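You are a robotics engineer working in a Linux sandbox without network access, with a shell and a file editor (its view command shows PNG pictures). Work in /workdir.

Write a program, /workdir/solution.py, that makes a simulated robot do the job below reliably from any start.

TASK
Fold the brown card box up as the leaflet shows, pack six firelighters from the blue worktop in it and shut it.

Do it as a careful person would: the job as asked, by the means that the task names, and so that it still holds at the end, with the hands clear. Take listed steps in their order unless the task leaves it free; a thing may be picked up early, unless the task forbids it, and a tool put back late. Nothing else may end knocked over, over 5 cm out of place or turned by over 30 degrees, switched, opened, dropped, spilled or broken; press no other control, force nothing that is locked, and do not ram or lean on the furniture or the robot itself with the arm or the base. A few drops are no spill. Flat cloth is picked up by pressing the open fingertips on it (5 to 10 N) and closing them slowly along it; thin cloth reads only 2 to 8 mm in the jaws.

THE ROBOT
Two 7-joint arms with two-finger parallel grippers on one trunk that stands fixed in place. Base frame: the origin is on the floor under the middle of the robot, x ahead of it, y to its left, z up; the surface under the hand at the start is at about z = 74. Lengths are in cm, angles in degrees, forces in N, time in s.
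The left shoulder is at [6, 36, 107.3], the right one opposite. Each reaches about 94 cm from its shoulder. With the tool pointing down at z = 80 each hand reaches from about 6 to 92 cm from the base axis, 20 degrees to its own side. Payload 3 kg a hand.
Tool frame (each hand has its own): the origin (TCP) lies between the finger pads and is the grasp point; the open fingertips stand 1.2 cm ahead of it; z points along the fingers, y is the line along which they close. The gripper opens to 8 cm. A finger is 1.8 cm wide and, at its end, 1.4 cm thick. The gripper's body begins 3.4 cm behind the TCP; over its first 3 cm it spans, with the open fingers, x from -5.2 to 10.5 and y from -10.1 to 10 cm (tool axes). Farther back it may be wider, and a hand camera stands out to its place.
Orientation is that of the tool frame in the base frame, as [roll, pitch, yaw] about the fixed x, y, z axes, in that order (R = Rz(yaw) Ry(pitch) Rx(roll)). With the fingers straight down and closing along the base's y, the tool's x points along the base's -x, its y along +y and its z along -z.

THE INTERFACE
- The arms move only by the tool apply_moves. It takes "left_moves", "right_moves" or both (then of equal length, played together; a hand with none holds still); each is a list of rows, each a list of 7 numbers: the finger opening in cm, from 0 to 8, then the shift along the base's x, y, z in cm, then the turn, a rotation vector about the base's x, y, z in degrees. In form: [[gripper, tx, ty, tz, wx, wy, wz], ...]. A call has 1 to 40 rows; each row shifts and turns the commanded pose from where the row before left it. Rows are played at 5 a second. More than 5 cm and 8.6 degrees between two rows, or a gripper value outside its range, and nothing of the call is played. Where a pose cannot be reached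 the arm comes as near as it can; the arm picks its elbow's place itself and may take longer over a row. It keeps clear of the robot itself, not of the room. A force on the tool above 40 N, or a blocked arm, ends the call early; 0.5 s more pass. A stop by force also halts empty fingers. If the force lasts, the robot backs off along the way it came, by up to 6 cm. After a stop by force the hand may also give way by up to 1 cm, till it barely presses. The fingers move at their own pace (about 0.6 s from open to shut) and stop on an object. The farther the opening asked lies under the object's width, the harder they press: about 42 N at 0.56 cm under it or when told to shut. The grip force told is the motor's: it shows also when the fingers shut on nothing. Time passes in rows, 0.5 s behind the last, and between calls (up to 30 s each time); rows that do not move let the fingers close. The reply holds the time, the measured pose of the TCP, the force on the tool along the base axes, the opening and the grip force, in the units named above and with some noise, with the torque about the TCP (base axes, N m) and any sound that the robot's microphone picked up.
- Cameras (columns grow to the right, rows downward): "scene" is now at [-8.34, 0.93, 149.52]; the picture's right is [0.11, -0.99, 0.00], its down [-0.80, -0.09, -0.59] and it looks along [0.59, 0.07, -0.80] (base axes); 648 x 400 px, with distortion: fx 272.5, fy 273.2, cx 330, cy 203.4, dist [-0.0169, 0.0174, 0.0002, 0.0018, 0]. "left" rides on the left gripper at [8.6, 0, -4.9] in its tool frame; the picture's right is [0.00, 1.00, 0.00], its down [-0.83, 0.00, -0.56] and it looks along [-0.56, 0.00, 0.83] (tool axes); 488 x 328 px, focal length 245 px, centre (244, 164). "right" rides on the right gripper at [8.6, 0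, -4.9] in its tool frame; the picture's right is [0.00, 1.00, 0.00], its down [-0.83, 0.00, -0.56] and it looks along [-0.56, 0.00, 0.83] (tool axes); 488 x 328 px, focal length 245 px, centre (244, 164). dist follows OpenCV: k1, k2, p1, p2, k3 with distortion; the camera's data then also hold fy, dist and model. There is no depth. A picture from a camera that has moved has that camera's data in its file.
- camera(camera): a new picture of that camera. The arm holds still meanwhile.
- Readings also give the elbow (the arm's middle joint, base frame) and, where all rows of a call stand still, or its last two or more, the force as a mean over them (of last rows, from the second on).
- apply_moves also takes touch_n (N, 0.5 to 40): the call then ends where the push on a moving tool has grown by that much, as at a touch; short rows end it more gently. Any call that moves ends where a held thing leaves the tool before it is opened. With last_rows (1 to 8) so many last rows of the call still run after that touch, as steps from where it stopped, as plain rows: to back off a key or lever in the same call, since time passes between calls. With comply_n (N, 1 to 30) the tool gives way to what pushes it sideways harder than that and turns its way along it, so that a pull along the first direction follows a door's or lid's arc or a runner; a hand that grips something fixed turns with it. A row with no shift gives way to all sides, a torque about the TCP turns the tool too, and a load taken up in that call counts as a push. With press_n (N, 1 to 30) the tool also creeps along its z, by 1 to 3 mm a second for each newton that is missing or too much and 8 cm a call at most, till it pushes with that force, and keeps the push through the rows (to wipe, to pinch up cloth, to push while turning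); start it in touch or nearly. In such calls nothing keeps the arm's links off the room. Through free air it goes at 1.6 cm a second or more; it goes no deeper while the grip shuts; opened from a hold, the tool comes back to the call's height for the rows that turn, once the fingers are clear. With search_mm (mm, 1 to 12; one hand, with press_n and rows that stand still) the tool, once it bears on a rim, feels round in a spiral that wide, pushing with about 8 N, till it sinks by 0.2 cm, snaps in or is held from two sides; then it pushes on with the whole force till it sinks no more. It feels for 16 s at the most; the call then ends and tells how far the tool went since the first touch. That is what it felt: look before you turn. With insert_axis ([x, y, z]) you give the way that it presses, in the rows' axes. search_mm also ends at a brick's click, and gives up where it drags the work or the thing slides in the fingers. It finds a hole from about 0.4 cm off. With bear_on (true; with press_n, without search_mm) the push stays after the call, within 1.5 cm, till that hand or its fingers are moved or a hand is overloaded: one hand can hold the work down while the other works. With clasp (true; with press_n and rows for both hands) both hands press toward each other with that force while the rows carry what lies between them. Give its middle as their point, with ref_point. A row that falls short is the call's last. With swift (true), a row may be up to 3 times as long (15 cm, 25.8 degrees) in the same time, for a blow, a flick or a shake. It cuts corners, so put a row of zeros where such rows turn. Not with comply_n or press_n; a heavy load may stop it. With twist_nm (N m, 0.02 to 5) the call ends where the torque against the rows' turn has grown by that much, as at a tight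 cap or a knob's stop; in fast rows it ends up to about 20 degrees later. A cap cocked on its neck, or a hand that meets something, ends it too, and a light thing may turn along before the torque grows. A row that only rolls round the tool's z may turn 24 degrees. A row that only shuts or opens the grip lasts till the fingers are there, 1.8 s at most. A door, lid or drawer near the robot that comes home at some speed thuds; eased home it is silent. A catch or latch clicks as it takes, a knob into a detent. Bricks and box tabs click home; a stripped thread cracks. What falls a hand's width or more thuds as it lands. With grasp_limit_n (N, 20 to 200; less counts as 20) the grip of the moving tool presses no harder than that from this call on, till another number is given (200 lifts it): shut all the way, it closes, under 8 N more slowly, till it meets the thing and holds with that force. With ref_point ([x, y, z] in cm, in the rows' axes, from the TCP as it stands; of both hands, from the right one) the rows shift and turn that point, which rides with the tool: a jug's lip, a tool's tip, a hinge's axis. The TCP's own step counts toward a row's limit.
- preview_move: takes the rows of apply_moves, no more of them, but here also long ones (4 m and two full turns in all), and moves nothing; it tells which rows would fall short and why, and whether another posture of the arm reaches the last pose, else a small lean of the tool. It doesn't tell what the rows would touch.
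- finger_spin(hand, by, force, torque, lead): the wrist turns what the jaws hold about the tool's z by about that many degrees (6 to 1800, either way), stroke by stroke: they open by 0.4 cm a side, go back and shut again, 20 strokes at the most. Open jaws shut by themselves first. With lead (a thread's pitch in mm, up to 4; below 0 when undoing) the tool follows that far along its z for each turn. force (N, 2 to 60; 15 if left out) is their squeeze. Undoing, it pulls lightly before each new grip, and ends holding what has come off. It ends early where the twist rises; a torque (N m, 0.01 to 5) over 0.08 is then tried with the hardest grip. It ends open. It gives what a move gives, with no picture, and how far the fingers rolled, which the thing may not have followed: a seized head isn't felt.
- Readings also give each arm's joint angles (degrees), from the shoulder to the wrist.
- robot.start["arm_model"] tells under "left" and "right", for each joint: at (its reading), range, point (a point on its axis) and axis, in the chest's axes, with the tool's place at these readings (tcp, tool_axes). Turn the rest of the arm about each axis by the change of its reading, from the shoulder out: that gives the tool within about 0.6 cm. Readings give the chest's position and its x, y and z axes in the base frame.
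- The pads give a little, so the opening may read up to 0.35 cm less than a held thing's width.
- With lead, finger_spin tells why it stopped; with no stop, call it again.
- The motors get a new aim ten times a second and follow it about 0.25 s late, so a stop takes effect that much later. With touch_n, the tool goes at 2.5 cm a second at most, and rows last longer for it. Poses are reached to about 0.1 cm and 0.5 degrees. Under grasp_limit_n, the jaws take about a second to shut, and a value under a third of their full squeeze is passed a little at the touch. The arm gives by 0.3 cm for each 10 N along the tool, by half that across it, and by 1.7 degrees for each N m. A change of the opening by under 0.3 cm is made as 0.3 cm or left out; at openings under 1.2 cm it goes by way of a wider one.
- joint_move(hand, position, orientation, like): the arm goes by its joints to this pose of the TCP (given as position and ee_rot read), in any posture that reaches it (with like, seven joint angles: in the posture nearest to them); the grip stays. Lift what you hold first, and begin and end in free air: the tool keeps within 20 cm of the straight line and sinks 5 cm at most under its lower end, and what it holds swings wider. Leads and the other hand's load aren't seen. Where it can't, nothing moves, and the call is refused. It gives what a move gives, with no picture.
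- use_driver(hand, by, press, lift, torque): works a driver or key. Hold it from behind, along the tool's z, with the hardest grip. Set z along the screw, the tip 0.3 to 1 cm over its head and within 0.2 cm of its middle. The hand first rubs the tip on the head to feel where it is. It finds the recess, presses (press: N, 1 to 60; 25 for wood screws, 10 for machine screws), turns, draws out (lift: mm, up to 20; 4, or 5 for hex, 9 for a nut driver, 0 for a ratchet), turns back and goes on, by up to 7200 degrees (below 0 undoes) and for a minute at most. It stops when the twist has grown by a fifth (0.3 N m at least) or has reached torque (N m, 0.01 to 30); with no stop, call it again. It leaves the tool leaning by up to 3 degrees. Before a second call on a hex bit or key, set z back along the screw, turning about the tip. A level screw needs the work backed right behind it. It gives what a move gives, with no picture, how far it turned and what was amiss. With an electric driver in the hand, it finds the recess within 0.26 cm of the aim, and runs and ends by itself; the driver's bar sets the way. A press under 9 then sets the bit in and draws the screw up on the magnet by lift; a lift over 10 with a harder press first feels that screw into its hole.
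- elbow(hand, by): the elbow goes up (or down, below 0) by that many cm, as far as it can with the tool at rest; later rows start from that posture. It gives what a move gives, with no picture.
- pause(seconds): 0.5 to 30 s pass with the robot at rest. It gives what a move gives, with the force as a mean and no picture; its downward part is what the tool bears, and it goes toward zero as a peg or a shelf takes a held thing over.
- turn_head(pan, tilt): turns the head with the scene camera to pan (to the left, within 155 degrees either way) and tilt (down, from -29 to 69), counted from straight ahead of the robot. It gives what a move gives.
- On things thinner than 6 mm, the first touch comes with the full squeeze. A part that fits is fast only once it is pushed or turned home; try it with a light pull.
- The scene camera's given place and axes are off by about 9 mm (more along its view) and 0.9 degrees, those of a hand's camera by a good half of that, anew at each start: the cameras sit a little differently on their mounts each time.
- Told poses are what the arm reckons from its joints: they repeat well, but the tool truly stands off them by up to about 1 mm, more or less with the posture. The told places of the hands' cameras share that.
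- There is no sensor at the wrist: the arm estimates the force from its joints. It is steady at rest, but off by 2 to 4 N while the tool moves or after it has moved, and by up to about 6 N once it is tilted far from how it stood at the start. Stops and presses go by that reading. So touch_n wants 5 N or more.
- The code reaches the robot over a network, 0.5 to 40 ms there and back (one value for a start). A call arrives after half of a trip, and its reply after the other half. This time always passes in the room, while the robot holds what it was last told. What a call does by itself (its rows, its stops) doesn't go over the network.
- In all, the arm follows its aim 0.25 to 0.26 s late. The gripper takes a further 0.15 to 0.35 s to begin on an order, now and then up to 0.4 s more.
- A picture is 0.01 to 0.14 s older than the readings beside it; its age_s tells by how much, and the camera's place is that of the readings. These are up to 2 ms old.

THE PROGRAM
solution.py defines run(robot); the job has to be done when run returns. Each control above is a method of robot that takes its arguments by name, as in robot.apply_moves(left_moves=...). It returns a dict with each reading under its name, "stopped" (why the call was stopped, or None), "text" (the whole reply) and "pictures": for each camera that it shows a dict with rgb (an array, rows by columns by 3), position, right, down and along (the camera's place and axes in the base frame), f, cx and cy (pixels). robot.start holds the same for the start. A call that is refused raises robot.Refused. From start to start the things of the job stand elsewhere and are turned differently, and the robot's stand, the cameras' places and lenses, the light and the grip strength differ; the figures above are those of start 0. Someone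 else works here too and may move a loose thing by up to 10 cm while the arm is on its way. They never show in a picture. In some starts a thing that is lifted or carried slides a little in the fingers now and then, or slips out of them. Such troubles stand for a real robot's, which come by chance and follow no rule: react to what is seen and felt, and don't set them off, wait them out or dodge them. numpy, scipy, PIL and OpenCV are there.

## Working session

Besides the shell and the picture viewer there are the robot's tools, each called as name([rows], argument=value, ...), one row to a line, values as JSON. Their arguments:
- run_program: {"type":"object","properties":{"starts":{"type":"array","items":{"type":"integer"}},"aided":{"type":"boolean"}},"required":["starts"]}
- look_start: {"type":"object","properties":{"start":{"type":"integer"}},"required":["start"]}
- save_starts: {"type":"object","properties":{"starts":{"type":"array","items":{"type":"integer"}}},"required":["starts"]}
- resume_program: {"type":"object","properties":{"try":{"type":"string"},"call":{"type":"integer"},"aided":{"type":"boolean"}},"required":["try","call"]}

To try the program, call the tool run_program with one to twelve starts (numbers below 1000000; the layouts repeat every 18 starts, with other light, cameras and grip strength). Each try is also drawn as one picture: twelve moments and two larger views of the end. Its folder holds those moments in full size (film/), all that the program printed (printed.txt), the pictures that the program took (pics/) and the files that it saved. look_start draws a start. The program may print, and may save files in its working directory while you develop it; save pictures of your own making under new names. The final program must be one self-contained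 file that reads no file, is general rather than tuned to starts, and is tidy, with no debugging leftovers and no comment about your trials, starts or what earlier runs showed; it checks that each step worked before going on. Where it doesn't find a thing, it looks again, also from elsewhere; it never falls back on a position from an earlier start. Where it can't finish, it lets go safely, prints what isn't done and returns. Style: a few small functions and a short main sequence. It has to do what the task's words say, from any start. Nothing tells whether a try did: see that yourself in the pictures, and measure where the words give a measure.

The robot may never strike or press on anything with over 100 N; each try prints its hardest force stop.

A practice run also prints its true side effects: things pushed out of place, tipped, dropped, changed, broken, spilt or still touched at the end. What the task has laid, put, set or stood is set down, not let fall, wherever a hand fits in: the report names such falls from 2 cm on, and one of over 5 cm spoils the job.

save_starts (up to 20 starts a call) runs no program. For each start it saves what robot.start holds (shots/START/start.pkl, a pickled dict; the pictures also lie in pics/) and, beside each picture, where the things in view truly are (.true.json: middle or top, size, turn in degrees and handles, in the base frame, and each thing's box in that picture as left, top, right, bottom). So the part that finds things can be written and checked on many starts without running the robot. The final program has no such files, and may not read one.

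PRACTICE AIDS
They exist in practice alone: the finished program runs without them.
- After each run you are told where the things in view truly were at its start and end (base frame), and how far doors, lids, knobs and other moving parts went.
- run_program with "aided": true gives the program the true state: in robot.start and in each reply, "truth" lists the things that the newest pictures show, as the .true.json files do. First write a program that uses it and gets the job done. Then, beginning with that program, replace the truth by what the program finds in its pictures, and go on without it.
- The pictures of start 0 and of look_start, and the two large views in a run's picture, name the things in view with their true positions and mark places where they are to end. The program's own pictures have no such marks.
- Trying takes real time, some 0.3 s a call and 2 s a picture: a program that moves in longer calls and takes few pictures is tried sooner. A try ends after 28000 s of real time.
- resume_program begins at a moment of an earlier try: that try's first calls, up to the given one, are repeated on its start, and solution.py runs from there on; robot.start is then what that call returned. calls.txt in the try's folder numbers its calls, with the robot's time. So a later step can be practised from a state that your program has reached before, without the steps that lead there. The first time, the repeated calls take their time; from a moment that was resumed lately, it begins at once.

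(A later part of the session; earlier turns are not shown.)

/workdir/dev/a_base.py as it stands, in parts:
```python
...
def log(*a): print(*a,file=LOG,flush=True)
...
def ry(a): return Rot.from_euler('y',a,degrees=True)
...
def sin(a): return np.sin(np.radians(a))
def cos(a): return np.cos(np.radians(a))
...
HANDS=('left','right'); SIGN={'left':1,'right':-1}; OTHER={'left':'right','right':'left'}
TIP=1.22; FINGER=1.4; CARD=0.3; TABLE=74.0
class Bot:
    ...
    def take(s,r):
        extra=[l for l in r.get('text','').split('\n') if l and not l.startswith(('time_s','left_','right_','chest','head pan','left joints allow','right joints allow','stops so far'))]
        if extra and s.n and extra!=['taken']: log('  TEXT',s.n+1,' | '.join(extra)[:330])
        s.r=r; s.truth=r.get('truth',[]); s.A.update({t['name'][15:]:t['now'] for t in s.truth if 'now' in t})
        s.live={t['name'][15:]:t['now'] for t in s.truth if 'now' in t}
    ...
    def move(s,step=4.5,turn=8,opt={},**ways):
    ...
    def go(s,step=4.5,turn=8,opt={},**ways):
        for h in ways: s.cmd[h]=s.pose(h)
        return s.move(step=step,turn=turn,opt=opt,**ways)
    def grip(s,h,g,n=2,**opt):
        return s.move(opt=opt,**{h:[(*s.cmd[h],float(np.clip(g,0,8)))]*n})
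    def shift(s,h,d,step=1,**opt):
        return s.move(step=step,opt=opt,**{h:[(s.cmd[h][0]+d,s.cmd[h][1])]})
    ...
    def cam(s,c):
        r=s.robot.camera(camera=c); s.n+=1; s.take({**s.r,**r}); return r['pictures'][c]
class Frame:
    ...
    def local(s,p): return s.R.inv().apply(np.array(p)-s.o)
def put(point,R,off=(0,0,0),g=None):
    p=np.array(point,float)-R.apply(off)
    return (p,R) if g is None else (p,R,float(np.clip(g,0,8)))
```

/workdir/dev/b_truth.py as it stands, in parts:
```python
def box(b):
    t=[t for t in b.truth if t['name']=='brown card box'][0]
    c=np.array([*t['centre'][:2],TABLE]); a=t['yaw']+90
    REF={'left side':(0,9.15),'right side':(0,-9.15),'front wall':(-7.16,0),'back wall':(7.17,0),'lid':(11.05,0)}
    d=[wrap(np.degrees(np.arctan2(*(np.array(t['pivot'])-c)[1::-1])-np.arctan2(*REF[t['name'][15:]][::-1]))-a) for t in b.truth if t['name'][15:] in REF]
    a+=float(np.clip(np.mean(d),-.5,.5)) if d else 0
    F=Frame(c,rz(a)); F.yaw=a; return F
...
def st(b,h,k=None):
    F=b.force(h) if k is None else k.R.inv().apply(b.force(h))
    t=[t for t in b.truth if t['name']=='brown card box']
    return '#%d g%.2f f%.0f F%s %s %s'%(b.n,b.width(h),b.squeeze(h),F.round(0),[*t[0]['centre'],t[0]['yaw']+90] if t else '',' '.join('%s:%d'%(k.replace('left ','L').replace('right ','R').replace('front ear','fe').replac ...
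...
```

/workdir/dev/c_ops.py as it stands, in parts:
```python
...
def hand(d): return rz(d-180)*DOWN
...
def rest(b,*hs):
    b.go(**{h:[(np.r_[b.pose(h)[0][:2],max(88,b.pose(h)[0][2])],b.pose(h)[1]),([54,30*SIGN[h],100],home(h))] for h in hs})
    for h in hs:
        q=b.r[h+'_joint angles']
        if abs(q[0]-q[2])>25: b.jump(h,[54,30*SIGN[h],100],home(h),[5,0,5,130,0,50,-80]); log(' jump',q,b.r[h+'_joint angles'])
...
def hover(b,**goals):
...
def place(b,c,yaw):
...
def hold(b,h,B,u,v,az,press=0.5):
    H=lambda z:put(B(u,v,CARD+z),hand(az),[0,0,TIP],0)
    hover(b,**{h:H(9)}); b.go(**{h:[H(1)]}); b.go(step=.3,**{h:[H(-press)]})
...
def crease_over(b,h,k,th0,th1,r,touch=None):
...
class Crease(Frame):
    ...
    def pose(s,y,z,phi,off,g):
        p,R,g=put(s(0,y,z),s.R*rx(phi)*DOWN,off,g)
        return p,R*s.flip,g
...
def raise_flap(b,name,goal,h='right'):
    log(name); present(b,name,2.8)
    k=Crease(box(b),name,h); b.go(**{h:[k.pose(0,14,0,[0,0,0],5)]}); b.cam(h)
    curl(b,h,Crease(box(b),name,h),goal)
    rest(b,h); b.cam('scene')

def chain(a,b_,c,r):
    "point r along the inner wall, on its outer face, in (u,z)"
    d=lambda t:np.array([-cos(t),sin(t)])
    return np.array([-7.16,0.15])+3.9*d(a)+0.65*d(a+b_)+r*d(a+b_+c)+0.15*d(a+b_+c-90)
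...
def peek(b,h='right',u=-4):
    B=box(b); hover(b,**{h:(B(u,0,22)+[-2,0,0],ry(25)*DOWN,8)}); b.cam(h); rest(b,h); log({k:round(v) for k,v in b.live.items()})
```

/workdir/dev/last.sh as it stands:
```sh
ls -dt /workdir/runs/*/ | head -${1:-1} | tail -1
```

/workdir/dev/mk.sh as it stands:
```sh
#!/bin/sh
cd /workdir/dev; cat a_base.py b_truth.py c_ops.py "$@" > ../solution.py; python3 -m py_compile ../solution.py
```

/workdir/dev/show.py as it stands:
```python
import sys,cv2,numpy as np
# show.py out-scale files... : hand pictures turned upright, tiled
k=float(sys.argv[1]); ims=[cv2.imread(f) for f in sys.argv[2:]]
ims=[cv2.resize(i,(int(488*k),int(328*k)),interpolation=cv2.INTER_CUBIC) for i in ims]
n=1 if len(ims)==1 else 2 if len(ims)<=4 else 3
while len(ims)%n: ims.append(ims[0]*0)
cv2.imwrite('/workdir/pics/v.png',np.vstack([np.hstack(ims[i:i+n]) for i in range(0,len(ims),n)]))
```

```bash
cd /workdir; python3 dev/show.py 1 runs/041_start1/film/07_995s.png runs/041_start1/film/08_1048s.png runs/041_start1/film/09_1048s.png runs/041_start1/film/11_1078s.png
```

```text
(no output)
```

View /workdir/pics/v.png

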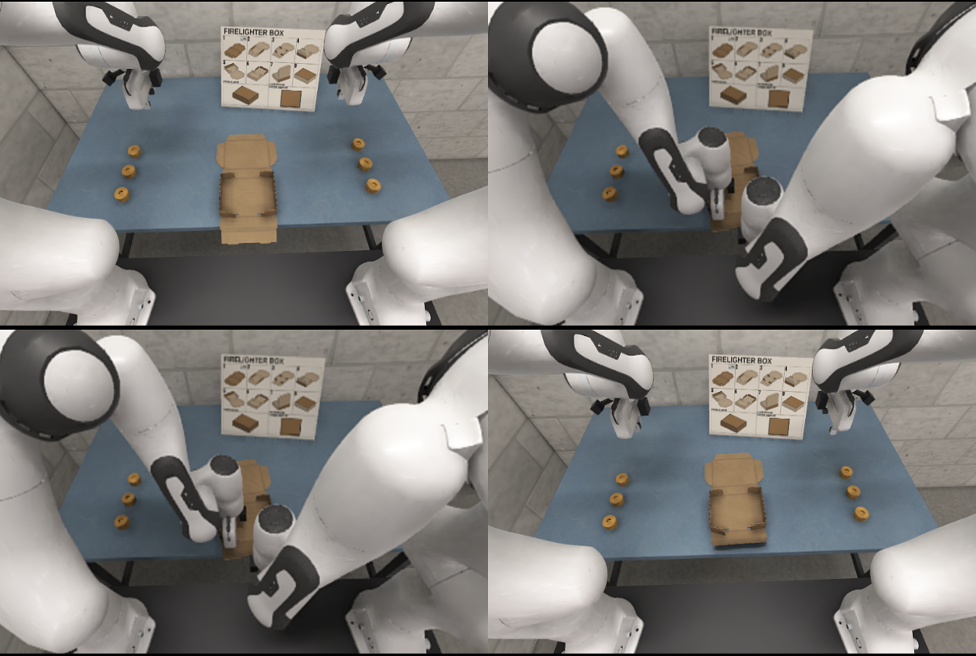

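```bash
cd /workdir
cat >> dev/c_ops.py <<'EOF'
def until(b,n=6,**kw):
    for i in range(n):
        if not b.move(**kw): return
def bear(b,h,N,n=5):
    for i in range(3):
        if not b.move(opt=dict(press_n=N,bear_on=True),**{h:[(*b.cmd[h],b.g[h])]*n}): return
def joints(a,b_,c):
    d=lambda t:np.array([-cos(t),sin(t)])
    pb=np.array([-7.16,0.15])+3.9*d(a); return pb,pb+0.65*d(a+b_),d(a+b_+c)
EOF
cat > dev/e24.py <<'EOF'
def break_top(b,h='right',a=26):
    B=box(b); K=Crease(B,'inner wall',h); K.o=B(0,0,0)
    def G(a,th,r,g):
        q=joints(a,0,0)[0]+(r+TIP)*np.array([-cos(th),sin(th)])
        return K.pose(-q[0],q[1],th-90,[0,0,0],g)
    hover(b,**{h:G(a,66,7,3.2)}); b.go(step=1.5,**{h:[G(a,66,0.15,3.2)]}); log('  at',st(b,h,B))
    b.grip(h,0,3,grasp_limit_n=200); log('  clamp',st(b,h,B))
    for S in (((a,80),(a,92)),((a+2,105),(a+4,118))):
        b.move(step=0.4,turn=4,**{h:[G(*x,0.15,0) for x in S]}); log('  ',S[-1],st(b,h,B))
    b.take(b.robot.pause(seconds=6))
    b.move(step=0.4,turn=4,**{h:[G(a+2,90,0.15,0)]}); log('  back',st(b,h,B))
    b.grip(h,3); b.go(**{h:[G(a+2,90,6,3)]}); log('  off',st(b,h,B))
def roll(b,h='right'):
    B=box(b); o=OTHER[h]; v=0
    a0=np.array([b.A[n] for n in ('front wall','wall top','inner wall')])
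    hold(b,o,B,20,0,B.yaw+90*SIGN[o],0.6)
    R=hand(B.yaw+90*SIGN[h]); w=2.8; r=2.6
    P=lambda u,z,g=w:(B(u,v,z+TIP),R,g)
    lead=lambda q:P(q[0]-FINGER-w/2,q[1])
    trail=lambda q:P(q[0]-w/2,q[1])
    q=chain(*a0,r)-[1.5,0]
    b.go(**{h:[lead(q+[0,4])]}); b.go(step=2,**{h:[lead(q)]})
    b.move(step=0.5,**{h:[lead(chain(*s,r)) for s in np.linspace(a0,[89,62,25],6)]}); log('  up',st(b,h,B))
    for s in ([90,72,35],[90,80,45],[90,85,55]):
        b.move(step=0.5,**{h:[trail(chain(*s,r-FINGER+0.4))]}); log('  ',s,st(b,h,B))
    J=lambda w,z,g=None:P(-7.31+w/2,z,w if g is None else g)
    b.go(**{o:[(b.pose(o)[0]+[0,0,8],b.pose(o)[1])]}); log('  free',st(b,h,B))
    for w_,z,g in ((2.8,2.0,None),(2.0,1.6,None),(1.3,1.2,None),(0.95,0.8,0)):
        until(b,step=0.3,**{h:[J(w_,z,g)]}); log('  ',w_,z,st(b,h,B))
    b.grip(h,0,3,grasp_limit_n=200); log('  hard',st(b,h,B))
    b.grip(h,4); log('  open',st(b,h,B)); b.shift(h,[0,0,8],step=3); log('  up',st(b,h,B))
def run(robot):
    b=Bot(robot); b.edge=22.6; b.cam('scene'); b.handle=((0,-9.15),90); b.mute=['back ear']
    break_top(b); roll(b)
    rest(b,*HANDS); peek(b); b.cam('scene')
EOF
dev/mk.sh e24.py
```

```text
(no output)
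```

resume_program(try="runs/037_start1", call=284, aided=true)

```text
start 1: the program ran to its end; ended at 1114 s after 33 calls; force stops 0; side effects: none; picture: runs/042_start1/film.png
truly, at the start (base frame, cm): brown card box middle [46.3, -0.4, 74.1], turned -125.0 degrees; firelighter middle [37.2, 35.0, 75.3], turned -6.0 degrees; brown card box inside top [46.5, -0.5, 74.3], turned -125.0 degrees; firelighter middle [37.4, 24.2, 75.3], turned -78.0 degrees; firelighter middle [58.5, -30.3, 75.3], turned 84.0 degrees; firelighter middle [50.2, -28.5, 75.3], turned 168.0 degrees; firelighter middle [32.3, -26.0, 75.3], turned 84.0 degrees; firelighter middle [45.2, 28.1, 75.3], turned 3.0 degrees; brown card box right lid wing middle [55.3, -19.0, 74.1], turned to 0.0 degrees (shut 90.0, open 0.0); brown card box right back ear middle [47.4, -14.6, 74.1], turned to 0.0 degrees (shut 90.0, open 0.0); brown card box left front ear middle [45.0, 14.0, 74.1], turned to 0.0 degrees (shut 90.0, open 0.0); brown card box left side middle [52.7, 8.8, 74.1], turned to 0.0 degrees (shut 90.0, open 0.0); brown card box lid middle [60.9, -10.5, 74.1], turned to 0.0 degrees (shut 90.0, open 0.0); brown card box lid flap middle [67.6, -15.1, 74.1], turned to 0.0 degrees (shut 90.0, open 0.0); brown card box left back ear middle [60.1, 3.6, 74.1], turned to 0.0 degrees (shut 90.0, open 0.0); brown card box back wall middle [53.8, -5.6, 74.1], turned to -0.0 degrees (shut 90.0, open 0.0)
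truly, at the end (base frame, cm): brown card box middle [35.2, 0.0, 74.2], turned -89.0 degrees; firelighter middle [36.5, 43.9, 75.3], turned -6.0 degrees; brown card box inside top [35.4, 0.0, 74.3], turned -89.0 degrees; firelighter middle [45.6, 43.9, 75.3], turned 2.0 degrees; firelighter middle [54.6, 44.1, 75.3], turned -77.0 degrees; firelighter middle [36.6, -44.1, 75.3], turned 84.0 degrees; firelighter middle [45.6, -44.1, 75.3], turned 168.0 degrees; firelighter middle [54.6, -44.1, 75.3], turned 84.0 degrees; brown card box left lid wing middle [53.1, 10.4, 74.2], turned to 0.5 degrees (shut 90.0, open 0.0); brown card box right lid wing middle [53.3, -9.9, 74.2], turned to 0.4 degrees (shut 90.0, open 0.0); brown card box left back ear middle [42.3, 7.1, 76.2], turned to 81.7 degrees (shut 90.0, open 0.0); brown card box right back ear middle [42.5, -6.9, 76.2], turned to 80.9 degrees (shut 90.0, open 0.0); brown card box left side middle [35.1, 9.3, 76.1], turned to 87.5 degrees (shut 90.0, open 0.0); brown card box right side middle [35.4, -9.2, 76.1], turned to 88.3 degrees (shut 90.0, open 0.0); brown card box lid middle [53.0, 0.2, 74.2], turned to 0.0 degrees (shut 90.0, open 0.0); brown card box lid flap middle [61.1, 0.3, 74.2], turned to 0.1 degrees (shut 90.0, open 0.0)
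truly, parts that move: brown card box right lid wing turns from 90 (shut) to 0 (open) degrees: 0 at the start, 0 to 0.4 on the way, 0.4 at the end; brown card box right back ear turns from 90 (shut) to 0 (open) degrees: 0 at the start, 0 to 81.1 on the way, 80.9 at the end; brown card box left front ear turns from 90 (shut) to 0 (open) degrees: 0 at the start, 0 to 95.3 on the way, 84.8 at the end; brown card box left side turns from 90 (shut) to 0 (open) degrees: 0 at the start, 0 to 89.8 on the way, 87.5 at the end; brown card box lid turns from 90 (shut) to 0 (open) degrees: 0 at the start, 0 to 0 on the way, 0 at the end; brown card box lid flap turns from 90 (shut) to 0 (open) degrees: 0 at the start, 0 to 0.1 on the way, 0.1 at the end; brown card box left back ear turns from 90 (shut) to 0 (open) degrees: 0 at the start, 0 to 81.9 on the way, 81.7 at the end; brown card box back wall turns from 90 (shut) to 0 (open) degrees: -0 at the start, -0 to -0 on the way, -0 at the end
```

```bash
cd /workdir; cat $(dev/last.sh)/log.txt
```

```text
  at #3 g3.25 f0 F[-1.  1.  1.] [34.8, -0.1, 74.2, 1.0] front:26 inner:28 Lfe:83 Lside:88 Rfe:83 Rside:86
  clamp #4 g0.31 f37 F[-1. -0.  4.] [35.4, 0.0, 74.2, 1.0] front:26 inner:35 Lfe:83 Lside:88 Rfe:83 Rside:86 wall top:8
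   (26, 92) #5 g0.31 f38 F[-0.  1.  5.] [35.3, 0.1, 74.2, 1.0] front:25 inner:45 Lfe:83 Lside:88 Rfe:83 Rside:86 wall top:24
   (30, 118) #6 g0.31 f38 F[-2. -0.  5.] [35.4, 0.0, 74.2, 1.0] front:26 inner:48 Lfe:83 Lside:88 Rfe:83 Rside:86 wall top:47
  back #7 g0.29 f38 F[-0.  1.  3.] [35.5, 0.1, 74.2, 1.0] front:25 inner:34 Lfe:83 Lside:88 Rfe:83 Rside:86 wall top:33
  off #9 g2.99 f0 F[0. 0. 1.] [35.5, 0.1, 74.2, 1.0] front:24 inner:28 Lfe:83 Lside:88 Rfe:83 Rside:86 wall top:25
  up #15 g2.67 f0 F[-2.  0.  4.] [35.5, 0.1, 74.1, 1.0] front:89 inner:45 Lfe:90 Rfe:90 wall top:43
   [90, 72, 35] #16 g2.65 f0 F[-3. -1.  9.] [35.5, 0.1, 74.1, 1.0] front:91 inner:48 Lfe:94 Rfe:94 wall top:57
   [90, 80, 45] #17 g2.69 f0 F[-1.  1. 11.] [35.5, 0.1, 74.1, 1.0] front:91 inner:50 Lfe:95 Rfe:95 wall top:67
   [90, 85, 55] #18 g2.70 f1 F[1. 1. 9.] [35.5, 0.1, 74.1, 1.0] front:89 inner:52 Lfe:92 Rfe:92 wall top:80
  free #19 g2.70 f1 F[ 1. -0.  7.] [35.5, 0.1, 74.2, 1.0] front:86 inner:50 Lfe:89 Lside:88 Rfe:89 wall top:81
   2.8 2.0 #20 g2.75 f2 F[-2.  0.  7.] [35.5, 0.1, 74.1, 1.0] front:90 inner:49 Lfe:92 Lside:89 Rfe:92 wall top:88
   2.0 1.6 #21 g1.77 f28 F[-1.  1.  5.] [35.6, 0.1, 74.1, 1.0] front:90 inner:73 Lfe:90 Lside:90 Rfe:90 wall top:86
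   1.3 1.2 #22 g1.68 f26 F[ 4. -1. 16.] [35.6, 0.1, 74.1, 1.0] front:90 inner:77 Lfe:90 Lside:89 Rfe:90 wall top:85
   0.95 0.8 #23 g1.67 f24 F[ 7. -3. 26.] [35.6, 0.1, 74.1, 1.0] front:89 inner:78 Lfe:90 Lside:89 Rfe:90 wall top:85
  hard #24 g1.67 f24 F[ 6. -4. 28.] [35.6, 0.1, 74.1, 1.0] front:89 inner:78 Lfe:90 Lside:89 Rfe:90 wall top:85
  open #25 g4.05 f1 F[-0.  0.  3.] [35.5, 0.1, 74.2, 1.0] front:85 inner:76 Lfe:89 Lside:88 Rfe:89 wall top:65
  up #26 g4.03 f0 F[ 1. -1. -1.] [35.2, 0.0, 74.2, 1.0] front:51 inner:56 Lfe:85 Rfe:85 wall top:48
 jump [-63.3, -16.1, 69.4, 136.0, 19.1, 51.3, -97.1] [6.8, -5.6, 0.3, 136.5, 0.1, 49.2, -83.1]
{'left lid wing': 0, 'right lid wing': 0, 'left back ear': 82, 'right back ear': 81, 'left side': 88, 'right side': 88, 'lid': 0, 'lid flap': 0}
```

```bash
cd /workdir; python3 - <<'EOF'
s=open('dev/e24.py').read()
s=s.replace("""    for w_,z,g in ((2.8,2.0,None),(2.0,1.6,None),(1.3,1.2,None),(0.95,0.8,0)):
        until(b,step=0.3,**{h:[J(w_,z,g)]}); log('  ',w_,z,st(b,h,B))
""","""    until(b,step=0.3,**{h:[J(2.8,1.2)]}); log('  deep',st(b,h,B)); b.take(b.robot.pause(seconds=6))
    for w_,z,g in ((2.2,1.3,None),(1.7,1.7,None),(1.3,2.0,None),(1.3,1.4,None),(0.95,1.6,0),(0.95,1.2,0),(0.95,0.8,0)):
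        until(b,step=0.1,**{h:[J(w_,z,g)]},opt=dict(grasp_limit_n=20)); log('  ',w_,z,st(b,h,B))
""")
open('dev/e24.py','w').write(s)
EOF
dev/mk.sh e24.py
```

```text
(no output)
```

resume_program(try="runs/037_start1", call=284, aided=true)

```text
start 1: the program ran to its end; ended at 1130 s after 39 calls; force stops 0; side effects: none; picture: runs/043_start1/film.png
truly, at the start (base frame, cm): brown card box middle [46.3, -0.4, 74.1], turned -125.0 degrees; firelighter middle [37.2, 35.0, 75.3], turned -6.0 degrees; brown card box inside top [46.5, -0.5, 74.3], turned -125.0 degrees; firelighter middle [37.4, 24.2, 75.3], turned -78.0 degrees; firelighter middle [58.5, -30.3, 75.3], turned 84.0 degrees; firelighter middle [50.2, -28.5, 75.3], turned 168.0 degrees; firelighter middle [32.3, -26.0, 75.3], turned 84.0 degrees; firelighter middle [45.2, 28.1, 75.3], turned 3.0 degrees; brown card box right lid wing middle [55.3, -19.0, 74.1], turned to 0.0 degrees (shut 90.0, open 0.0); brown card box right back ear middle [47.4, -14.6, 74.1], turned to 0.0 degrees (shut 90.0, open 0.0); brown card box left front ear middle [45.0, 14.0, 74.1], turned to 0.0 degrees (shut 90.0, open 0.0); brown card box left side middle [52.7, 8.8, 74.1], turned to 0.0 degrees (shut 90.0, open 0.0); brown card box lid middle [60.9, -10.5, 74.1], turned to 0.0 degrees (shut 90.0, open 0.0); brown card box lid flap middle [67.6, -15.1, 74.1], turned to 0.0 degrees (shut 90.0, open 0.0); brown card box left back ear middle [60.1, 3.6, 74.1], turned to 0.0 degrees (shut 90.0, open 0.0); brown card box back wall middle [53.8, -5.6, 74.1], turned to -0.0 degrees (shut 90.0, open 0.0)
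truly, at the end (base frame, cm): brown card box middle [35.4, -0.2, 74.2], turned -90.0 degrees; firelighter middle [36.5, 43.9, 75.3], turned -6.0 degrees; brown card box inside top [35.5, -0.2, 74.3], turned -90.0 degrees; firelighter middle [45.6, 43.9, 75.3], turned 2.0 degrees; firelighter middle [54.6, 44.1, 75.3], turned -77.0 degrees; firelighter middle [36.6, -44.1, 75.3], turned 84.0 degrees; firelighter middle [45.6, -44.1, 75.3], turned 168.0 degrees; firelighter middle [54.6, -44.1, 75.3], turned 84.0 degrees; brown card box left lid wing middle [53.3, 10.1, 74.2], turned to 0.5 degrees (shut 90.0, open 0.0); brown card box right lid wing middle [53.4, -10.2, 74.2], turned to 0.4 degrees (shut 90.0, open 0.0); brown card box left back ear middle [42.5, 6.9, 76.1], turned to 81.8 degrees (shut 90.0, open 0.0); brown card box right back ear middle [42.6, -7.1, 76.1], turned to 80.9 degrees (shut 90.0, open 0.0); brown card box right side middle [35.4, -9.3, 76.1], turned to 89.4 degrees (shut 90.0, open 0.0); brown card box left side middle [35.3, 9.0, 76.1], turned to 88.9 degrees (shut 90.0, open 0.0); brown card box lid middle [53.1, 0.0, 74.2], turned to 0.0 degrees (shut 90.0, open 0.0); brown card box lid flap middle [61.3, 0.0, 74.2], turned to 0.1 degrees (shut 90.0, open 0.0)
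truly, parts that move: brown card box right lid wing turns from 90 (shut) to 0 (open) degrees: 0 at the start, 0 to 0.4 on the way, 0.4 at the end; brown card box right back ear turns from 90 (shut) to 0 (open) degrees: 0 at the start, 0 to 81.1 on the way, 80.9 at the end; brown card box left front ear turns from 90 (shut) to 0 (open) degrees: 0 at the start, 0 to 95.3 on the way, 89.5 at the end; brown card box left side turns from 90 (shut) to 0 (open) degrees: 0 at the start, 0 to 89.9 on the way, 88.9 at the end; brown card box lid turns from 90 (shut) to 0 (open) degrees: 0 at the start, 0 to 0.4 on the way, 0 at the end; brown card box lid flap turns from 90 (shut) to 0 (open) degrees: 0 at the start, 0 to 0.1 on the way, 0.1 at the end; brown card box left back ear turns from 90 (shut) to 0 (open) degrees: 0 at the start, 0 to 81.9 on the way, 81.8 at the end; brown card box back wall turns from 90 (shut) to 0 (open) degrees: -0 at the start, -0 to -0 on the way, -0 at the end
```

```bash
cd /workdir; cat $(dev/last.sh)/log.txt
```

```text
  at #3 g3.25 f0 F[-0.  1.  1.] [34.8, -0.1, 74.2, 1.0] front:26 inner:28 Lfe:83 Lside:88 Rfe:83 Rside:86
  clamp #4 g0.32 f38 F[-1.  1.  3.] [35.2, -0.1, 74.2, 1.0] front:26 inner:34 Lfe:83 Lside:88 Rfe:83 Rside:86 wall top:9
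   (26, 92) #5 g0.32 f38 F[-2. -1.  7.] [35.2, -0.1, 74.2, 1.0] front:26 inner:41 Lfe:83 Lside:88 Rfe:83 Rside:86 wall top:28
   (30, 118) #6 g0.32 f38 F[-2. -2.  6.] [35.3, -0.1, 74.2, 1.0] front:26 inner:42 Lfe:83 Lside:88 Rfe:83 Rside:86 wall top:52
  back #7 g0.29 f38 F[-0.  1.  2.] [35.3, -0.1, 74.2, 0.0] front:25 inner:30 Lfe:83 Lside:88 Rfe:83 Rside:86 wall top:36
  off #9 g2.99 f0 F[0. 0. 0.] [35.4, -0.1, 74.2, 0.0] front:24 inner:29 Lfe:83 Lside:88 Rfe:83 Rside:86 wall top:28
  up #15 g2.69 f0 F[-2. -0.  4.] [35.5, -0.2, 74.1, 0.0] front:88 inner:43 Lfe:89 Rfe:89 wall top:46
   [90, 72, 35] #16 g2.67 f0 F[-3.  0.  8.] [35.5, -0.2, 74.1, 0.0] front:91 inner:46 Lfe:94 Rfe:94 wall top:58
   [90, 80, 45] #17 g2.69 f0 F[-0.  2. 11.] [35.5, -0.2, 74.1, 0.0] front:91 inner:49 Lfe:95 Rfe:95 wall top:69
   [90, 85, 55] #18 g2.70 f1 F[1. 1. 7.] [35.5, -0.2, 74.1, 0.0] front:87 inner:50 Lfe:90 Rfe:90 wall top:82
  free #19 g2.70 f1 F[ 1. -1.  6.] [35.5, -0.2, 74.2, 0.0] front:86 inner:49 Lfe:89 Lside:88 Rfe:89 wall top:83
  deep #20 g2.75 f3 F[-3.  0.  7.] [35.4, -0.2, 74.1, 0.0] front:90 inner:50 Lfe:90 Lside:90 Rfe:90 wall top:96
  TEXT 21 stopped in row 3 (right hand): the held thing left the tool; the commanded pose is now the measured one
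   2.2 1.3 #22 g2.19 f5 F[-0. -0.  2.] [35.4, -0.2, 74.2, 1.0] front:90 inner:58 Lfe:90 Lside:90 Rfe:90 wall top:97
   1.7 1.7 #23 g1.89 f16 F[-1. -1.  1.] [35.4, -0.2, 74.4, 0.0] front:88 inner:71 Lfe:89 Lside:90 Rfe:89 wall top:89
   1.3 2.0 #24 g1.65 f18 F[ 0. -1.  1.] [35.2, -0.2, 74.5, 0.0] front:88 inner:83 Lfe:89 Lside:90 Rfe:89 wall top:82
   1.3 1.4 #25 g1.60 f19 F[-1. -1.  4.] [35.3, -0.2, 74.2, 0.0] front:89 inner:87 Lfe:90 Lside:90 Rfe:90 wall top:79
   0.95 1.6 #26 g1.29 f17 F[-0.  0.  3.] [35.2, -0.2, 74.3, 0.0] front:89 inner:99 Lfe:90 Lside:89 Rfe:90 wall top:73
   0.95 1.2 #27 g0.94 f17 F[ 0. -1.  4.] [35.4, -0.2, 74.2, 1.0] front:90 inner:108 Lfe:90 Lside:89 Rfe:90 wall top:72
   0.95 0.8 #28 g0.95 f18 F[-1. -2. 15.] [35.4, -0.2, 74.1, 0.0] front:90 inner:102 Lfe:90 Lside:89 Rfe:90 wall top:78
  hard #29 g0.94 f38 F[-0. -1. 12.] [35.4, -0.2, 74.2, 0.0] front:90 inner:102 Lfe:90 Lside:89 Rfe:90 wall top:79
  open #30 g4.03 f0 F[ 0. -0.  1.] [35.4, -0.2, 74.2, 0.0] front:89 inner:100 Lfe:90 Lside:89 Rfe:90 wall top:79
  up #31 g4.03 f0 F[-0.  0.  1.] [35.4, -0.2, 74.2, 0.0] front:89 inner:100 Lfe:90 Rfe:90 wall top:79
 jump [-64.4, -16.8, 70.3, 135.7, 19.9, 51.9, -97.7] [8.7, -5.6, -1.6, 136.5, -0.1, 49.0, -82.9]
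{'left lid wing': 0, 'right lid wing': 0, 'left back ear': 82, 'right back ear': 81, 'right side': 89, 'left side': 89, 'lid': 0, 'lid flap': 0}
```

```bash
cd /workdir
tail -3 runs/043_start1/calls.txt; cat > dev/e25.py <<'EOF'
def run(robot):
    b=Bot(robot); b.edge=22.6; b.cam('scene'); b.handle=((0,-9.15),90); b.mute=['back ear']
    B=box(b); h='right'
    Q=lambda z:(B(-5.9,0,z+TIP),hand(B.yaw-90),0)
    hover(b,**{h:Q(11)}); b.cam(h); b.go(step=2,**{h:[Q(4.9)]})
    for N in (10,20,28):
        bear(b,h,N,8); log('  press',N,st(b,h,B),B.local(b.pose(h)[0]))
    b.take(b.robot.pause(seconds=7)); log(b.r['text'])
    b.go(**{h:[Q(7)]}); log('  up',st(b,h,B))
    hover(b,**{h:(B(4,0,9),B.R*ry(45)*hand(0),8)}); b.cam(h); log('  up',st(b,h,B))
    rest(b,*HANDS); b.cam('scene')
EOF
dev/mk.sh e25.py
```

```text
321 1126.5 s camera
322 1129.6 s apply_moves
323 1129.6 s camera
```

resume_program(try="runs/043_start1", call=322, aided=true)

```text
start 1: the program ran to its end; ended at 1159 s after 14 calls; force stops 0; side effects: none; picture: runs/044_start1/film.png
truly, at the start (base frame, cm): brown card box middle [46.3, -0.4, 74.1], turned -125.0 degrees; firelighter middle [37.2, 35.0, 75.3], turned -6.0 degrees; brown card box inside top [46.5, -0.5, 74.3], turned -125.0 degrees; firelighter middle [37.4, 24.2, 75.3], turned -78.0 degrees; firelighter middle [58.5, -30.3, 75.3], turned 84.0 degrees; firelighter middle [50.2, -28.5, 75.3], turned 168.0 degrees; firelighter middle [32.3, -26.0, 75.3], turned 84.0 degrees; firelighter middle [45.2, 28.1, 75.3], turned 3.0 degrees; brown card box right lid wing middle [55.3, -19.0, 74.1], turned to 0.0 degrees (shut 90.0, open 0.0); brown card box right back ear middle [47.4, -14.6, 74.1],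 turned to 0.0 degrees (shut 90.0, open 0.0); brown card box left front ear middle [45.0, 14.0, 74.1], turned to 0.0 degrees (shut 90.0, open 0.0); brown card box left side middle [52.7, 8.8, 74.1], turned to 0.0 degrees (shut 90.0, open 0.0); brown card box lid middle [60.9, -10.5, 74.1], turned to 0.0 degrees (shut 90.0, open 0.0); brown card box lid flap middle [67.6, -15.1, 74.1], turned to 0.0 degrees (shut 90.0, open 0.0); brown card box left back ear middle [60.1, 3.6, 74.1], turned to 0.0 degrees (shut 90.0, open 0.0); brown card box back wall middle [53.8, -5.6, 74.1], turned to -0.0 degrees (shut 90.0, open 0.0)
truly, at the end (base frame, cm): brown card box middle [35.4, -0.2, 74.2], turned -89.0 degrees; firelighter middle [36.5, 43.9, 75.3], turned -6.0 degrees; brown card box inside top [35.6, -0.2, 74.3], turned -89.0 degrees; firelighter middle [45.6, 43.9, 75.3], turned 2.0 degrees; firelighter middle [54.6, 44.1, 75.3], turned -77.0 degrees; firelighter middle [36.6, -44.1, 75.3], turned 84.0 degrees; firelighter middle [45.6, -44.1, 75.3], turned 168.0 degrees; firelighter middle [54.6, -44.1, 75.3], turned 84.0 degrees; brown card box left lid wing middle [53.3, 10.2, 74.2], turned to 0.5 degrees (shut 90.0, open 0.0); brown card box right lid wing middle [53.5, -10.1, 74.2], turned to 0.4 degrees (shut 90.0, open 0.0); brown card box right back ear middle [42.6, -7.1, 76.1], turned to 80.9 degrees (shut 90.0, open 0.0); brown card box left back ear middle [42.5, 6.9, 76.1], turned to 81.8 degrees (shut 90.0, open 0.0); brown card box right side middle [35.5, -9.3, 76.1], turned to 89.4 degrees (shut 90.0, open 0.0); brown card box left side middle [35.3, 9.0, 76.1], turned to 89.0 degrees (shut 90.0, open 0.0); brown card box lid middle [53.1, 0.0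, 74.1], turned to 0.0 degrees (shut 90.0, open 0.0); brown card box lid flap middle [61.3, 0.1, 74.2], turned to 0.1 degrees (shut 90.0, open 0.0)
truly, parts that move: brown card box right lid wing turns from 90 (shut) to 0 (open) degrees: 0 at the start, 0 to 0.4 on the way, 0.4 at the end; brown card box right back ear turns from 90 (shut) to 0 (open) degrees: 0 at the start, 0 to 81.1 on the way, 80.9 at the end; brown card box left front ear turns from 90 (shut) to 0 (open) degrees: 0 at the start, 0 to 95.3 on the way, 89.5 at the end; brown card box left side turns from 90 (shut) to 0 (open) degrees: 0 at the start, 0 to 89.9 on the way, 89 at the end; brown card box lid turns from 90 (shut) to 0 (open) degrees: 0 at the start, 0 to 0.4 on the way, 0 at the end; brown card box lid flap turns from 90 (shut) to 0 (open) degrees: 0 at the start, 0 to 0.1 on the way, 0.1 at the end; brown card box left back ear turns from 90 (shut) to 0 (open) degrees: 0 at the start, 0 to 81.9 on the way, 81.8 at the end; brown card box back wall turns from 90 (shut) to 0 (open) degrees: -0 at the start, -0 to -0 on the way, -0 at the end
```

```bash
cd /workdir; cat $(dev/last.sh)/log.txt; python3 dev/show.py 2 $(dev/last.sh)/pics/*right.png
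```

```text
  TEXT 5 heard: click, click
  press 10 #5 g0.00 f26 F[-2. -2. 10.] [35.4, -0.2, 74.2, 0.0] front:89 inner:98 Lfe:90 Lside:89 Rfe:90 Rside:89 wall top:81 [-5.9  -0.04  5.39]
  press 20 #6 g0.00 f26 F[-1. -5. 20.] [35.4, -0.2, 74.2, 0.0] front:91 inner:93 Lfe:90 Lside:89 Rfe:90 Rside:89 wall top:86 [-5.79 -0.04  5.35]
  press 28 #7 g0.00 f26 F[-1. -7. 27.] [35.4, -0.2, 74.2, 0.0] front:91 inner:90 Lfe:90 Lside:89 Rfe:90 Rside:89 wall top:89 [-5.77 -0.03  5.3 ]
time_s: 1148.2
left_position: [53.93, 29.99, 100.02]
left_ee_rot: [-179.8, -0.1, 90.1]
left_wrist_force: [-0.3, 0.3, 1.0]
left_mean force: [-0.31, 0.36, 1.05]
left_moment: [-0.2, -0.02, 0.13]
left_grip_width: 0.0
left_finger_force: 29.1
left_joint angles: [3.3, -5.6, 3.8, 136.4, 0.4, 49.4, -83.0]
left_elbow: [11.08, 35.21, 139.59]
right_position: [29.63, -0.25, 79.3]
right_ee_rot: [179.9, 0.3, -89.2]
right_wrist_force: [-1.3, -6.2, 27.1]
right_mean force: [-1.41, -6.41, 27.15]
right_still pressing with: 28
right_moment: [-0.21, 0.11, 0.02]
right_grip_width: 0.0
right_finger_force: 26.3
right_joint angles: [32.7, 17.8, 19.3, 149.0, -21.9, 15.0, -18.4]
right_elbow: [18.89, -24.5, 135.0]
chest position: [-0.0, -0.01, 107.31]
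chest axes: [[1.0, 0.0, 0.0002], [0.0, 1.0, 0.0001], [-0.0002, -0.0001, 1.0]]
head pan, tilt: [-2.2, 54.5]
stops so far: 2, the hardest at 40 N
  up #8 g0.00 f26 F[-1. -1.  0.] [35.4, -0.2, 74.2, 1.0] front:89 inner:90 Lfe:90 Lside:89 Rfe:90 Rside:89 wall top:89
  up #10 g8.01 f0 F[-1. -0.  2.] [35.4, -0.2, 74.2, 1.0] front:89 inner:90 Lside:89 Rside:89 wall top:89
 jump [-36.6, -7.9, 43.3, 136.6, 7.1, 49.3, -88.0] [6.4, -5.6, 0.7, 136.5, -0.2, 49.0, -82.8]
```

View /workdir/pics/v.png

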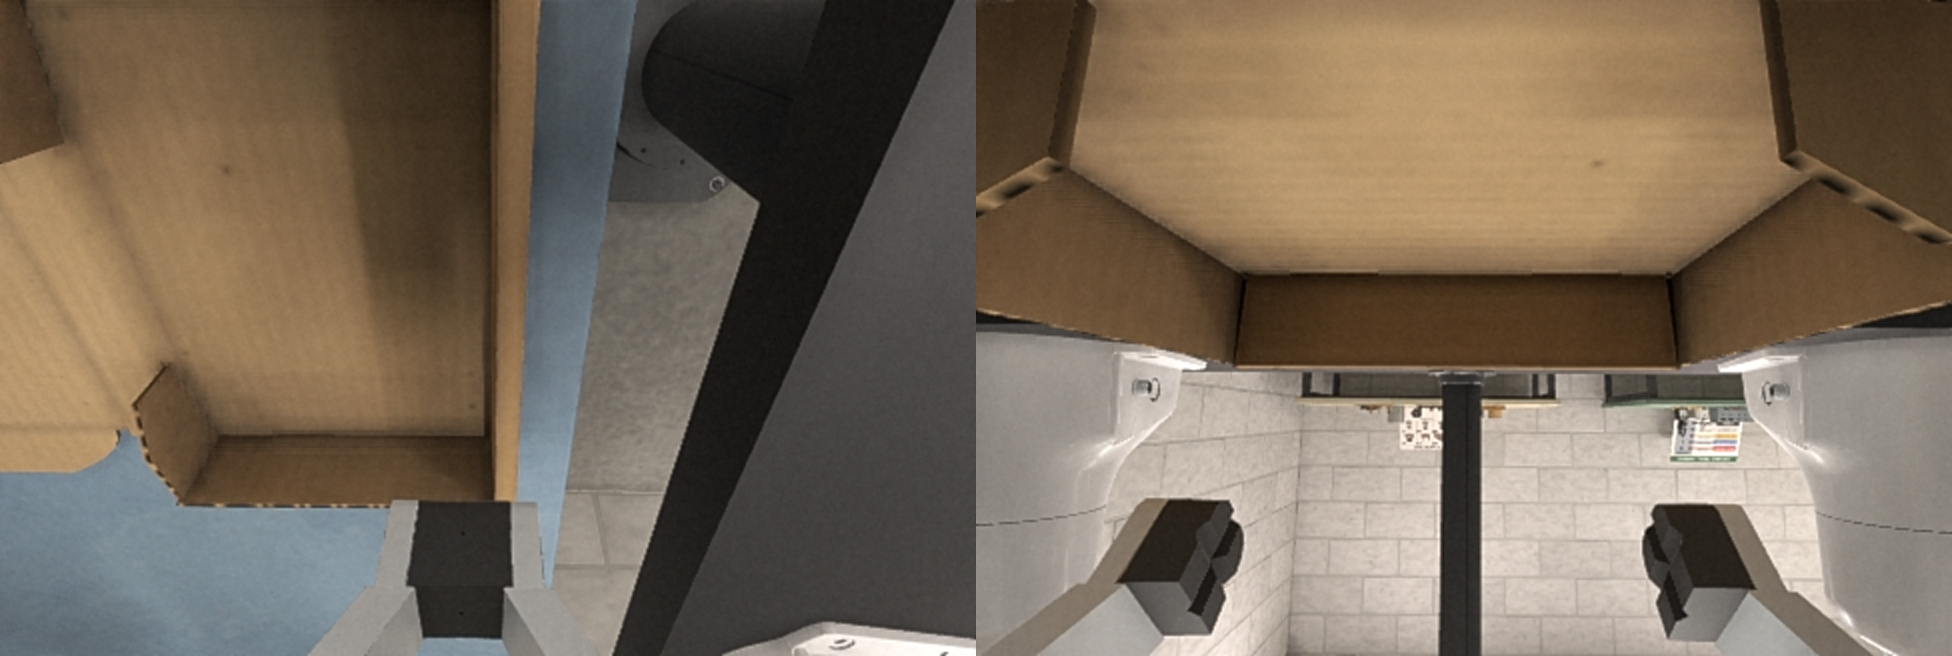

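```bash
cd /workdir
tail -1 runs/044_start1/calls.txt; cat > dev/e25.py <<'EOF'
def run(robot):
    b=Bot(robot); b.edge=22.6; b.cam('scene'); b.handle=((0,-9.15),90); b.mute=['ear','side','front','inner','top']
    for name in ('left lid wing','lid flap','right lid wing'): raise_flap(b,name,120)
    peek(b,u=15); b.cam('scene')
EOF
dev/mk.sh e25.py
```

```text
336 1158.7 s camera
```

resume_program(try="runs/044_start1", call=336, aided=true)

```text
start 1: the program ran to its end; ended at 1343 s after 78 calls; force stops 0; side effects: none; picture: runs/045_start1/film.png
truly, at the start (base frame, cm): brown card box middle [46.3, -0.4, 74.1], turned -125.0 degrees; firelighter middle [37.2, 35.0, 75.3], turned -6.0 degrees; brown card box inside top [46.5, -0.5, 74.3], turned -125.0 degrees; firelighter middle [37.4, 24.2, 75.3], turned -78.0 degrees; firelighter middle [58.5, -30.3, 75.3], turned 84.0 degrees; firelighter middle [50.2, -28.5, 75.3], turned 168.0 degrees; firelighter middle [32.3, -26.0, 75.3], turned 84.0 degrees; firelighter middle [45.2, 28.1, 75.3], turned 3.0 degrees; brown card box right lid wing middle [55.3, -19.0, 74.1], turned to 0.0 degrees (shut 90.0, open 0.0); brown card box right back ear middle [47.4, -14.6, 74.1], turned to 0.0 degrees (shut 90.0, open 0.0); brown card box left front ear middle [45.0, 14.0, 74.1], turned to 0.0 degrees (shut 90.0, open 0.0); brown card box left side middle [52.7, 8.8, 74.1], turned to 0.0 degrees (shut 90.0, open 0.0); brown card box lid middle [60.9, -10.5, 74.1], turned to 0.0 degrees (shut 90.0, open 0.0); brown card box lid flap middle [67.6, -15.1, 74.1], turned to 0.0 degrees (shut 90.0, open 0.0); brown card box left back ear middle [60.1, 3.6, 74.1], turned to 0.0 degrees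 (shut 90.0, open 0.0); brown card box back wall middle [53.8, -5.6, 74.1], turned to -0.0 degrees (shut 90.0, open 0.0)
truly, at the end (base frame, cm): brown card box middle [31.6, 20.0, 74.2], turned 180.0 degrees; firelighter middle [36.5, 43.9, 75.3], turned -6.0 degrees; brown card box inside top [31.6, 19.8, 74.3], turned 180.0 degrees; firelighter middle [45.6, 43.9, 75.3], turned 2.0 degrees; firelighter middle [54.6, 44.1, 75.3], turned -77.0 degrees; firelighter middle [36.6, -44.1, 75.3], turned 84.0 degrees; firelighter middle [45.6, -44.1, 75.3], turned 168.0 degrees; firelighter middle [54.6, -44.1, 75.3], turned 84.0 degrees; brown card box left side middle [40.8, 20.0, 76.1], turned to 88.9 degrees (shut 90.0, open 0.0); brown card box wall top middle [31.6, 26.9, 78.1], turned to 89.1 degrees (shut 90.0, open 0.0); brown card box front wall middle [31.6, 27.2, 76.1], turned to 89.2 degrees (shut 90.0, open 0.0); brown card box inner wall middle [31.6, 26.5, 76.1], turned to 89.9 degrees (shut 90.0, open 0.0); brown card box left back ear middle [38.6, 12.8, 76.1], turned to 81.7 degrees (shut 90.0, open 0.0); brown card box back wall middle [31.6, 10.9, 74.2], turned to -0.0 degrees (shut 90.0, open 0.0); brown card box left lid wing middle [40.8, 2.0, 75.5], turned to 68.5 degrees (shut 90.0, open 0.0); leaflet middle [86.1, -11.1, 87.3], turned -97.0 degrees
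truly, parts that move: brown card box right lid wing turns from 90 (shut) to 0 (open) degrees: 0 at the start, 0 to 118.2 on the way, 68.7 at the end; brown card box right back ear turns from 90 (shut) to 0 (open) degrees: 0 at the start, 0 to 80.9 on the way, 80.9 at the end; brown card box left front ear turns from 90 (shut) to 0 (open) degrees: 0 at the start, 0 to 0 on the way, 0 at the end; brown card box left side turns from 90 (shut) to 0 (open) degrees: 0 at the start, 0 to 89 on the way, 88.9 at the end; brown card box lid turns from 90 (shut) to 0 (open) degrees: 0 at the start, -1.7 to 2.3 on the way, 0 at the end; brown card box lid flap turns from 90 (shut) to 0 (open) degrees: 0 at the start, 0 to 117.3 on the way, 68 at the end; brown card box left back ear turns from 90 (shut) to 0 (open) degrees: 0 at the start, 0 to 81.8 on the way, 81.7 at the end; brown card box back wall turns from 90 (shut) to 0 (open) degrees: -0 at the start, -0.5 to 0.1 on the way, -0 at the end
```

```bash
cd /workdir; cat $(dev/last.sh)/log.txt; python3 dev/show.py 1 $(dev/last.sh)/pics/*right.png;  tail -1 $(dev/last.sh)/calls.txt
```

```text
left lid wing
 steer left -90 72
  held #4 g0.27 f38 F[0. 1. 1.] [35.3, -0.1, 74.2, 1.0] 
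  moved #5 g0.27 f38 F[ 1. -0.  1.] [31.3, -20.0, 74.2, 90.0] 
  TEXT 8 left hand out of reach, approached as far as the arm can: row 1 (row 1: the arm would meet the other arm; short by 0.6 cm and 0.0 degrees)
OFF 8 left [-13.46 -49.98 -12.67] 0.3
 jump [55.5, 32.9, 3.2, 102.2, -2.6, 45.3, -30.0] [11.6, -5.6, -4.4, 136.4, -0.4, 49.2, -82.5]
 want [ 31.4 -14. ] 90 got [ 31.3 -14. ] 90.0
 down #15 g5.42 f1 F[-0.  0.  4.] [31.3, -20.0, 74.2, 90.0] 
 shut #16 g2.47 f18 F[-2.  6. 12.] [32.0, -20.0, 74.9, 90.0] Lw:23
  rise #17 g0.26 f18 F[0. 1. 1.] [31.6, -20.0, 74.3, 90.0] Lw:68
 clamp #18 g0.24 f38 F[0. 0. 1.] [31.6, -20.0, 74.3, 90.0] Lw:68
   120 #19 g0.24 f39 F[-0.  0.  2.] [31.5, -20.0, 74.3, 90.0] Lw:118
 done #22 g3.03 f0 F[1. 0. 0.] [31.6, -20.0, 74.2, 90.0] Lw:69
 jump [21.6, -5.7, -14.6, 136.3, -1.5, 49.5, -81.9] [10.7, -5.6, -3.6, 136.4, -0.3, 49.3, -82.6]
lid flap
 steer right 90 81
  held #28 g0.27 f38 F[-0. -1.  2.] [31.6, -20.0, 74.2, 90.0] 
  moved #29 g0.27 f38 F[-0. -0.  1.] [47.2, -0.1, 74.2, 180.0] 
 want [41.19  0.  ] 180 got [41.3  -0.02] 180.2
 down #38 g5.41 f0 F[-0.  2.  4.] [47.3, 0.0, 74.2, 180.0] Lw:68
 shut #39 g2.53 f18 F[ 0.  5. 15.] [48.0, 0.0, 74.3, 180.0] Lw:68 lid:-2 lid flap:16
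  rise #40 g0.26 f19 F[-1.  0.  0.] [47.4, 0.0, 74.1, 180.0] Lw:68 lid:2 lid flap:67
 clamp #41 g0.24 f38 F[-2.  0.  0.] [47.4, 0.0, 74.1, 180.0] Lw:68 lid:2 lid flap:67
   120 #42 g0.24 f38 F[-1.  1.  2.] [47.4, 0.0, 74.2, 181.0] Lw:68 lid:2 lid flap:117
 done #45 g3.03 f0 F[-0.  1.  2.] [47.5, 0.0, 74.2, 180.0] Lw:68 lid flap:68
right lid wing
 steer left 90 95
  held #50 g0.27 f38 F[ 0. -0.  0.] [47.5, 0.1, 74.2, 180.0] 
  moved #51 g0.27 f38 F[ 1. -0.  0.] [31.3, 20.1, 74.2, -90.0] 
  TEXT 54 left hand out of reach, approached as far as the arm can: row 3 (row 3: joint 6, 7 at its end (1 is at the shoulder); short by 3.4 cm and 0.0 degrees)
OFF 54 left [-26.83  -8.45 -10.2 ] 0.1
 jump [-59.8, 12.2, 101.7, 151.5, 157.7, -33.0, -208.7] [4.0, -5.7, 3.1, 136.3, 0.2, 49.4, -83.3]
 want [31.4 14. ] 270 got [31.3 14.1] -90.0
 down #61 g5.34 f0 F[0. 1. 4.] [31.3, 20.1, 74.2, -90.0] Lw:68 lid flap:68
 shut #62 g2.48 f18 F[-1.  5. 12.] [32.2, 20.1, 74.7, -90.0] Lw:68 lid flap:68 Rw:19
  rise #63 g0.27 f18 F[-1.  0.  0.] [31.7, 20.0, 74.3, 270.0] Lw:68 lid flap:68 Rw:68
 clamp #64 g0.24 f38 F[-0. -0.  2.] [31.6, 20.0, 74.3, 270.0] Lw:68 lid flap:68 Rw:68
   120 #65 g0.24 f38 F[ 1. -1.  2.] [31.3, 20.0, 74.3, -90.0] Lw:68 lid flap:68 Rw:118
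 done #68 g3.03 f0 F[0. 0. 2.] [31.6, 20.0, 74.2, 270.0] Lw:68 lid flap:68 Rw:69
 jump [22.0, -6.0, -14.8, 136.8, -1.8, 48.7, -82.0] [10.1, -5.7, -3.0, 136.5, -0.1, 49.3, -82.7]
{'left side': 89, 'wall top': 89, 'front wall': 89, 'inner wall': 90, 'left back ear': 82, 'right front ear': 90, 'back wall': 0, 'left lid wing': 68}
414 1342.9 s camera
```

View /workdir/pics/v.png

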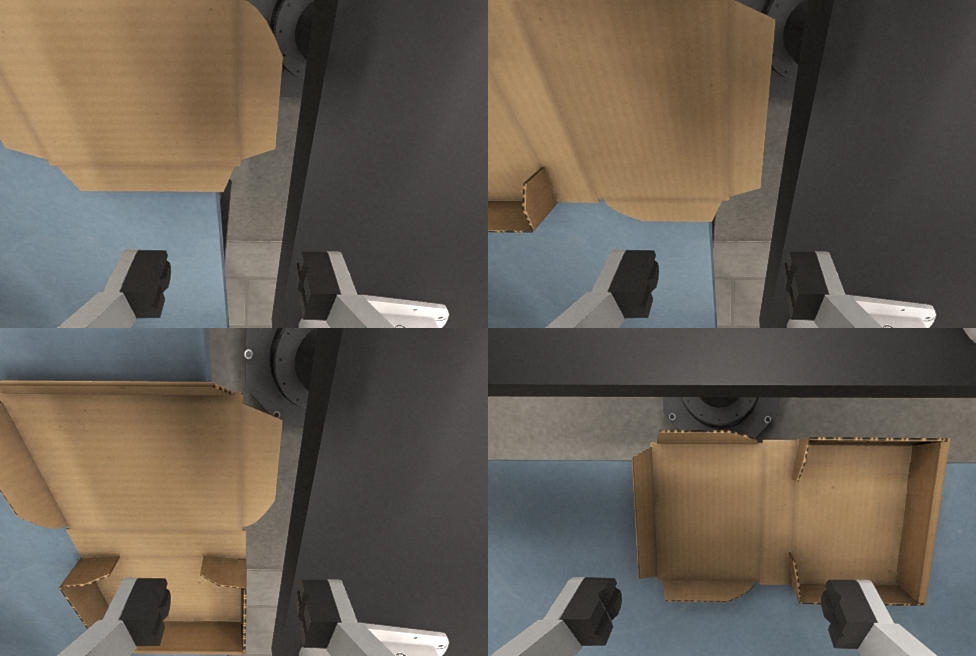

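```bash
cd /workdir
cat > dev/e26.py <<'EOF'
def lid_over(b,wing,flap):
    place(b,np.array([b.edge+22,0]),-90); B=box(b)
    H=lambda z:put(B(-1,0,CARD+z),hand(90),[0,0,TIP],0)
    hover(b,left=H(9)); b.go(step=3,left=[H(0.8)]); bear(b,'left',20,8)
    for name,th in (('left lid wing',wing),('right lid wing',wing),('lid flap',flap)):
        k=Crease(box(b),name,'right')
        crease_over(b,'right',k,66,th,2.3)
    rest(b,*HANDS); b.cam('scene')
def run(robot):
    b=Bot(robot); b.edge=22.6; b.cam('scene'); b.handle=((0,-9.15),90); b.mute=['ear','side','front','inner','top']
    lid_over(b,147,163)
    peek(b,u=15); b.cam('scene')
EOF
dev/mk.sh e26.py
```

```text
(no output)
```

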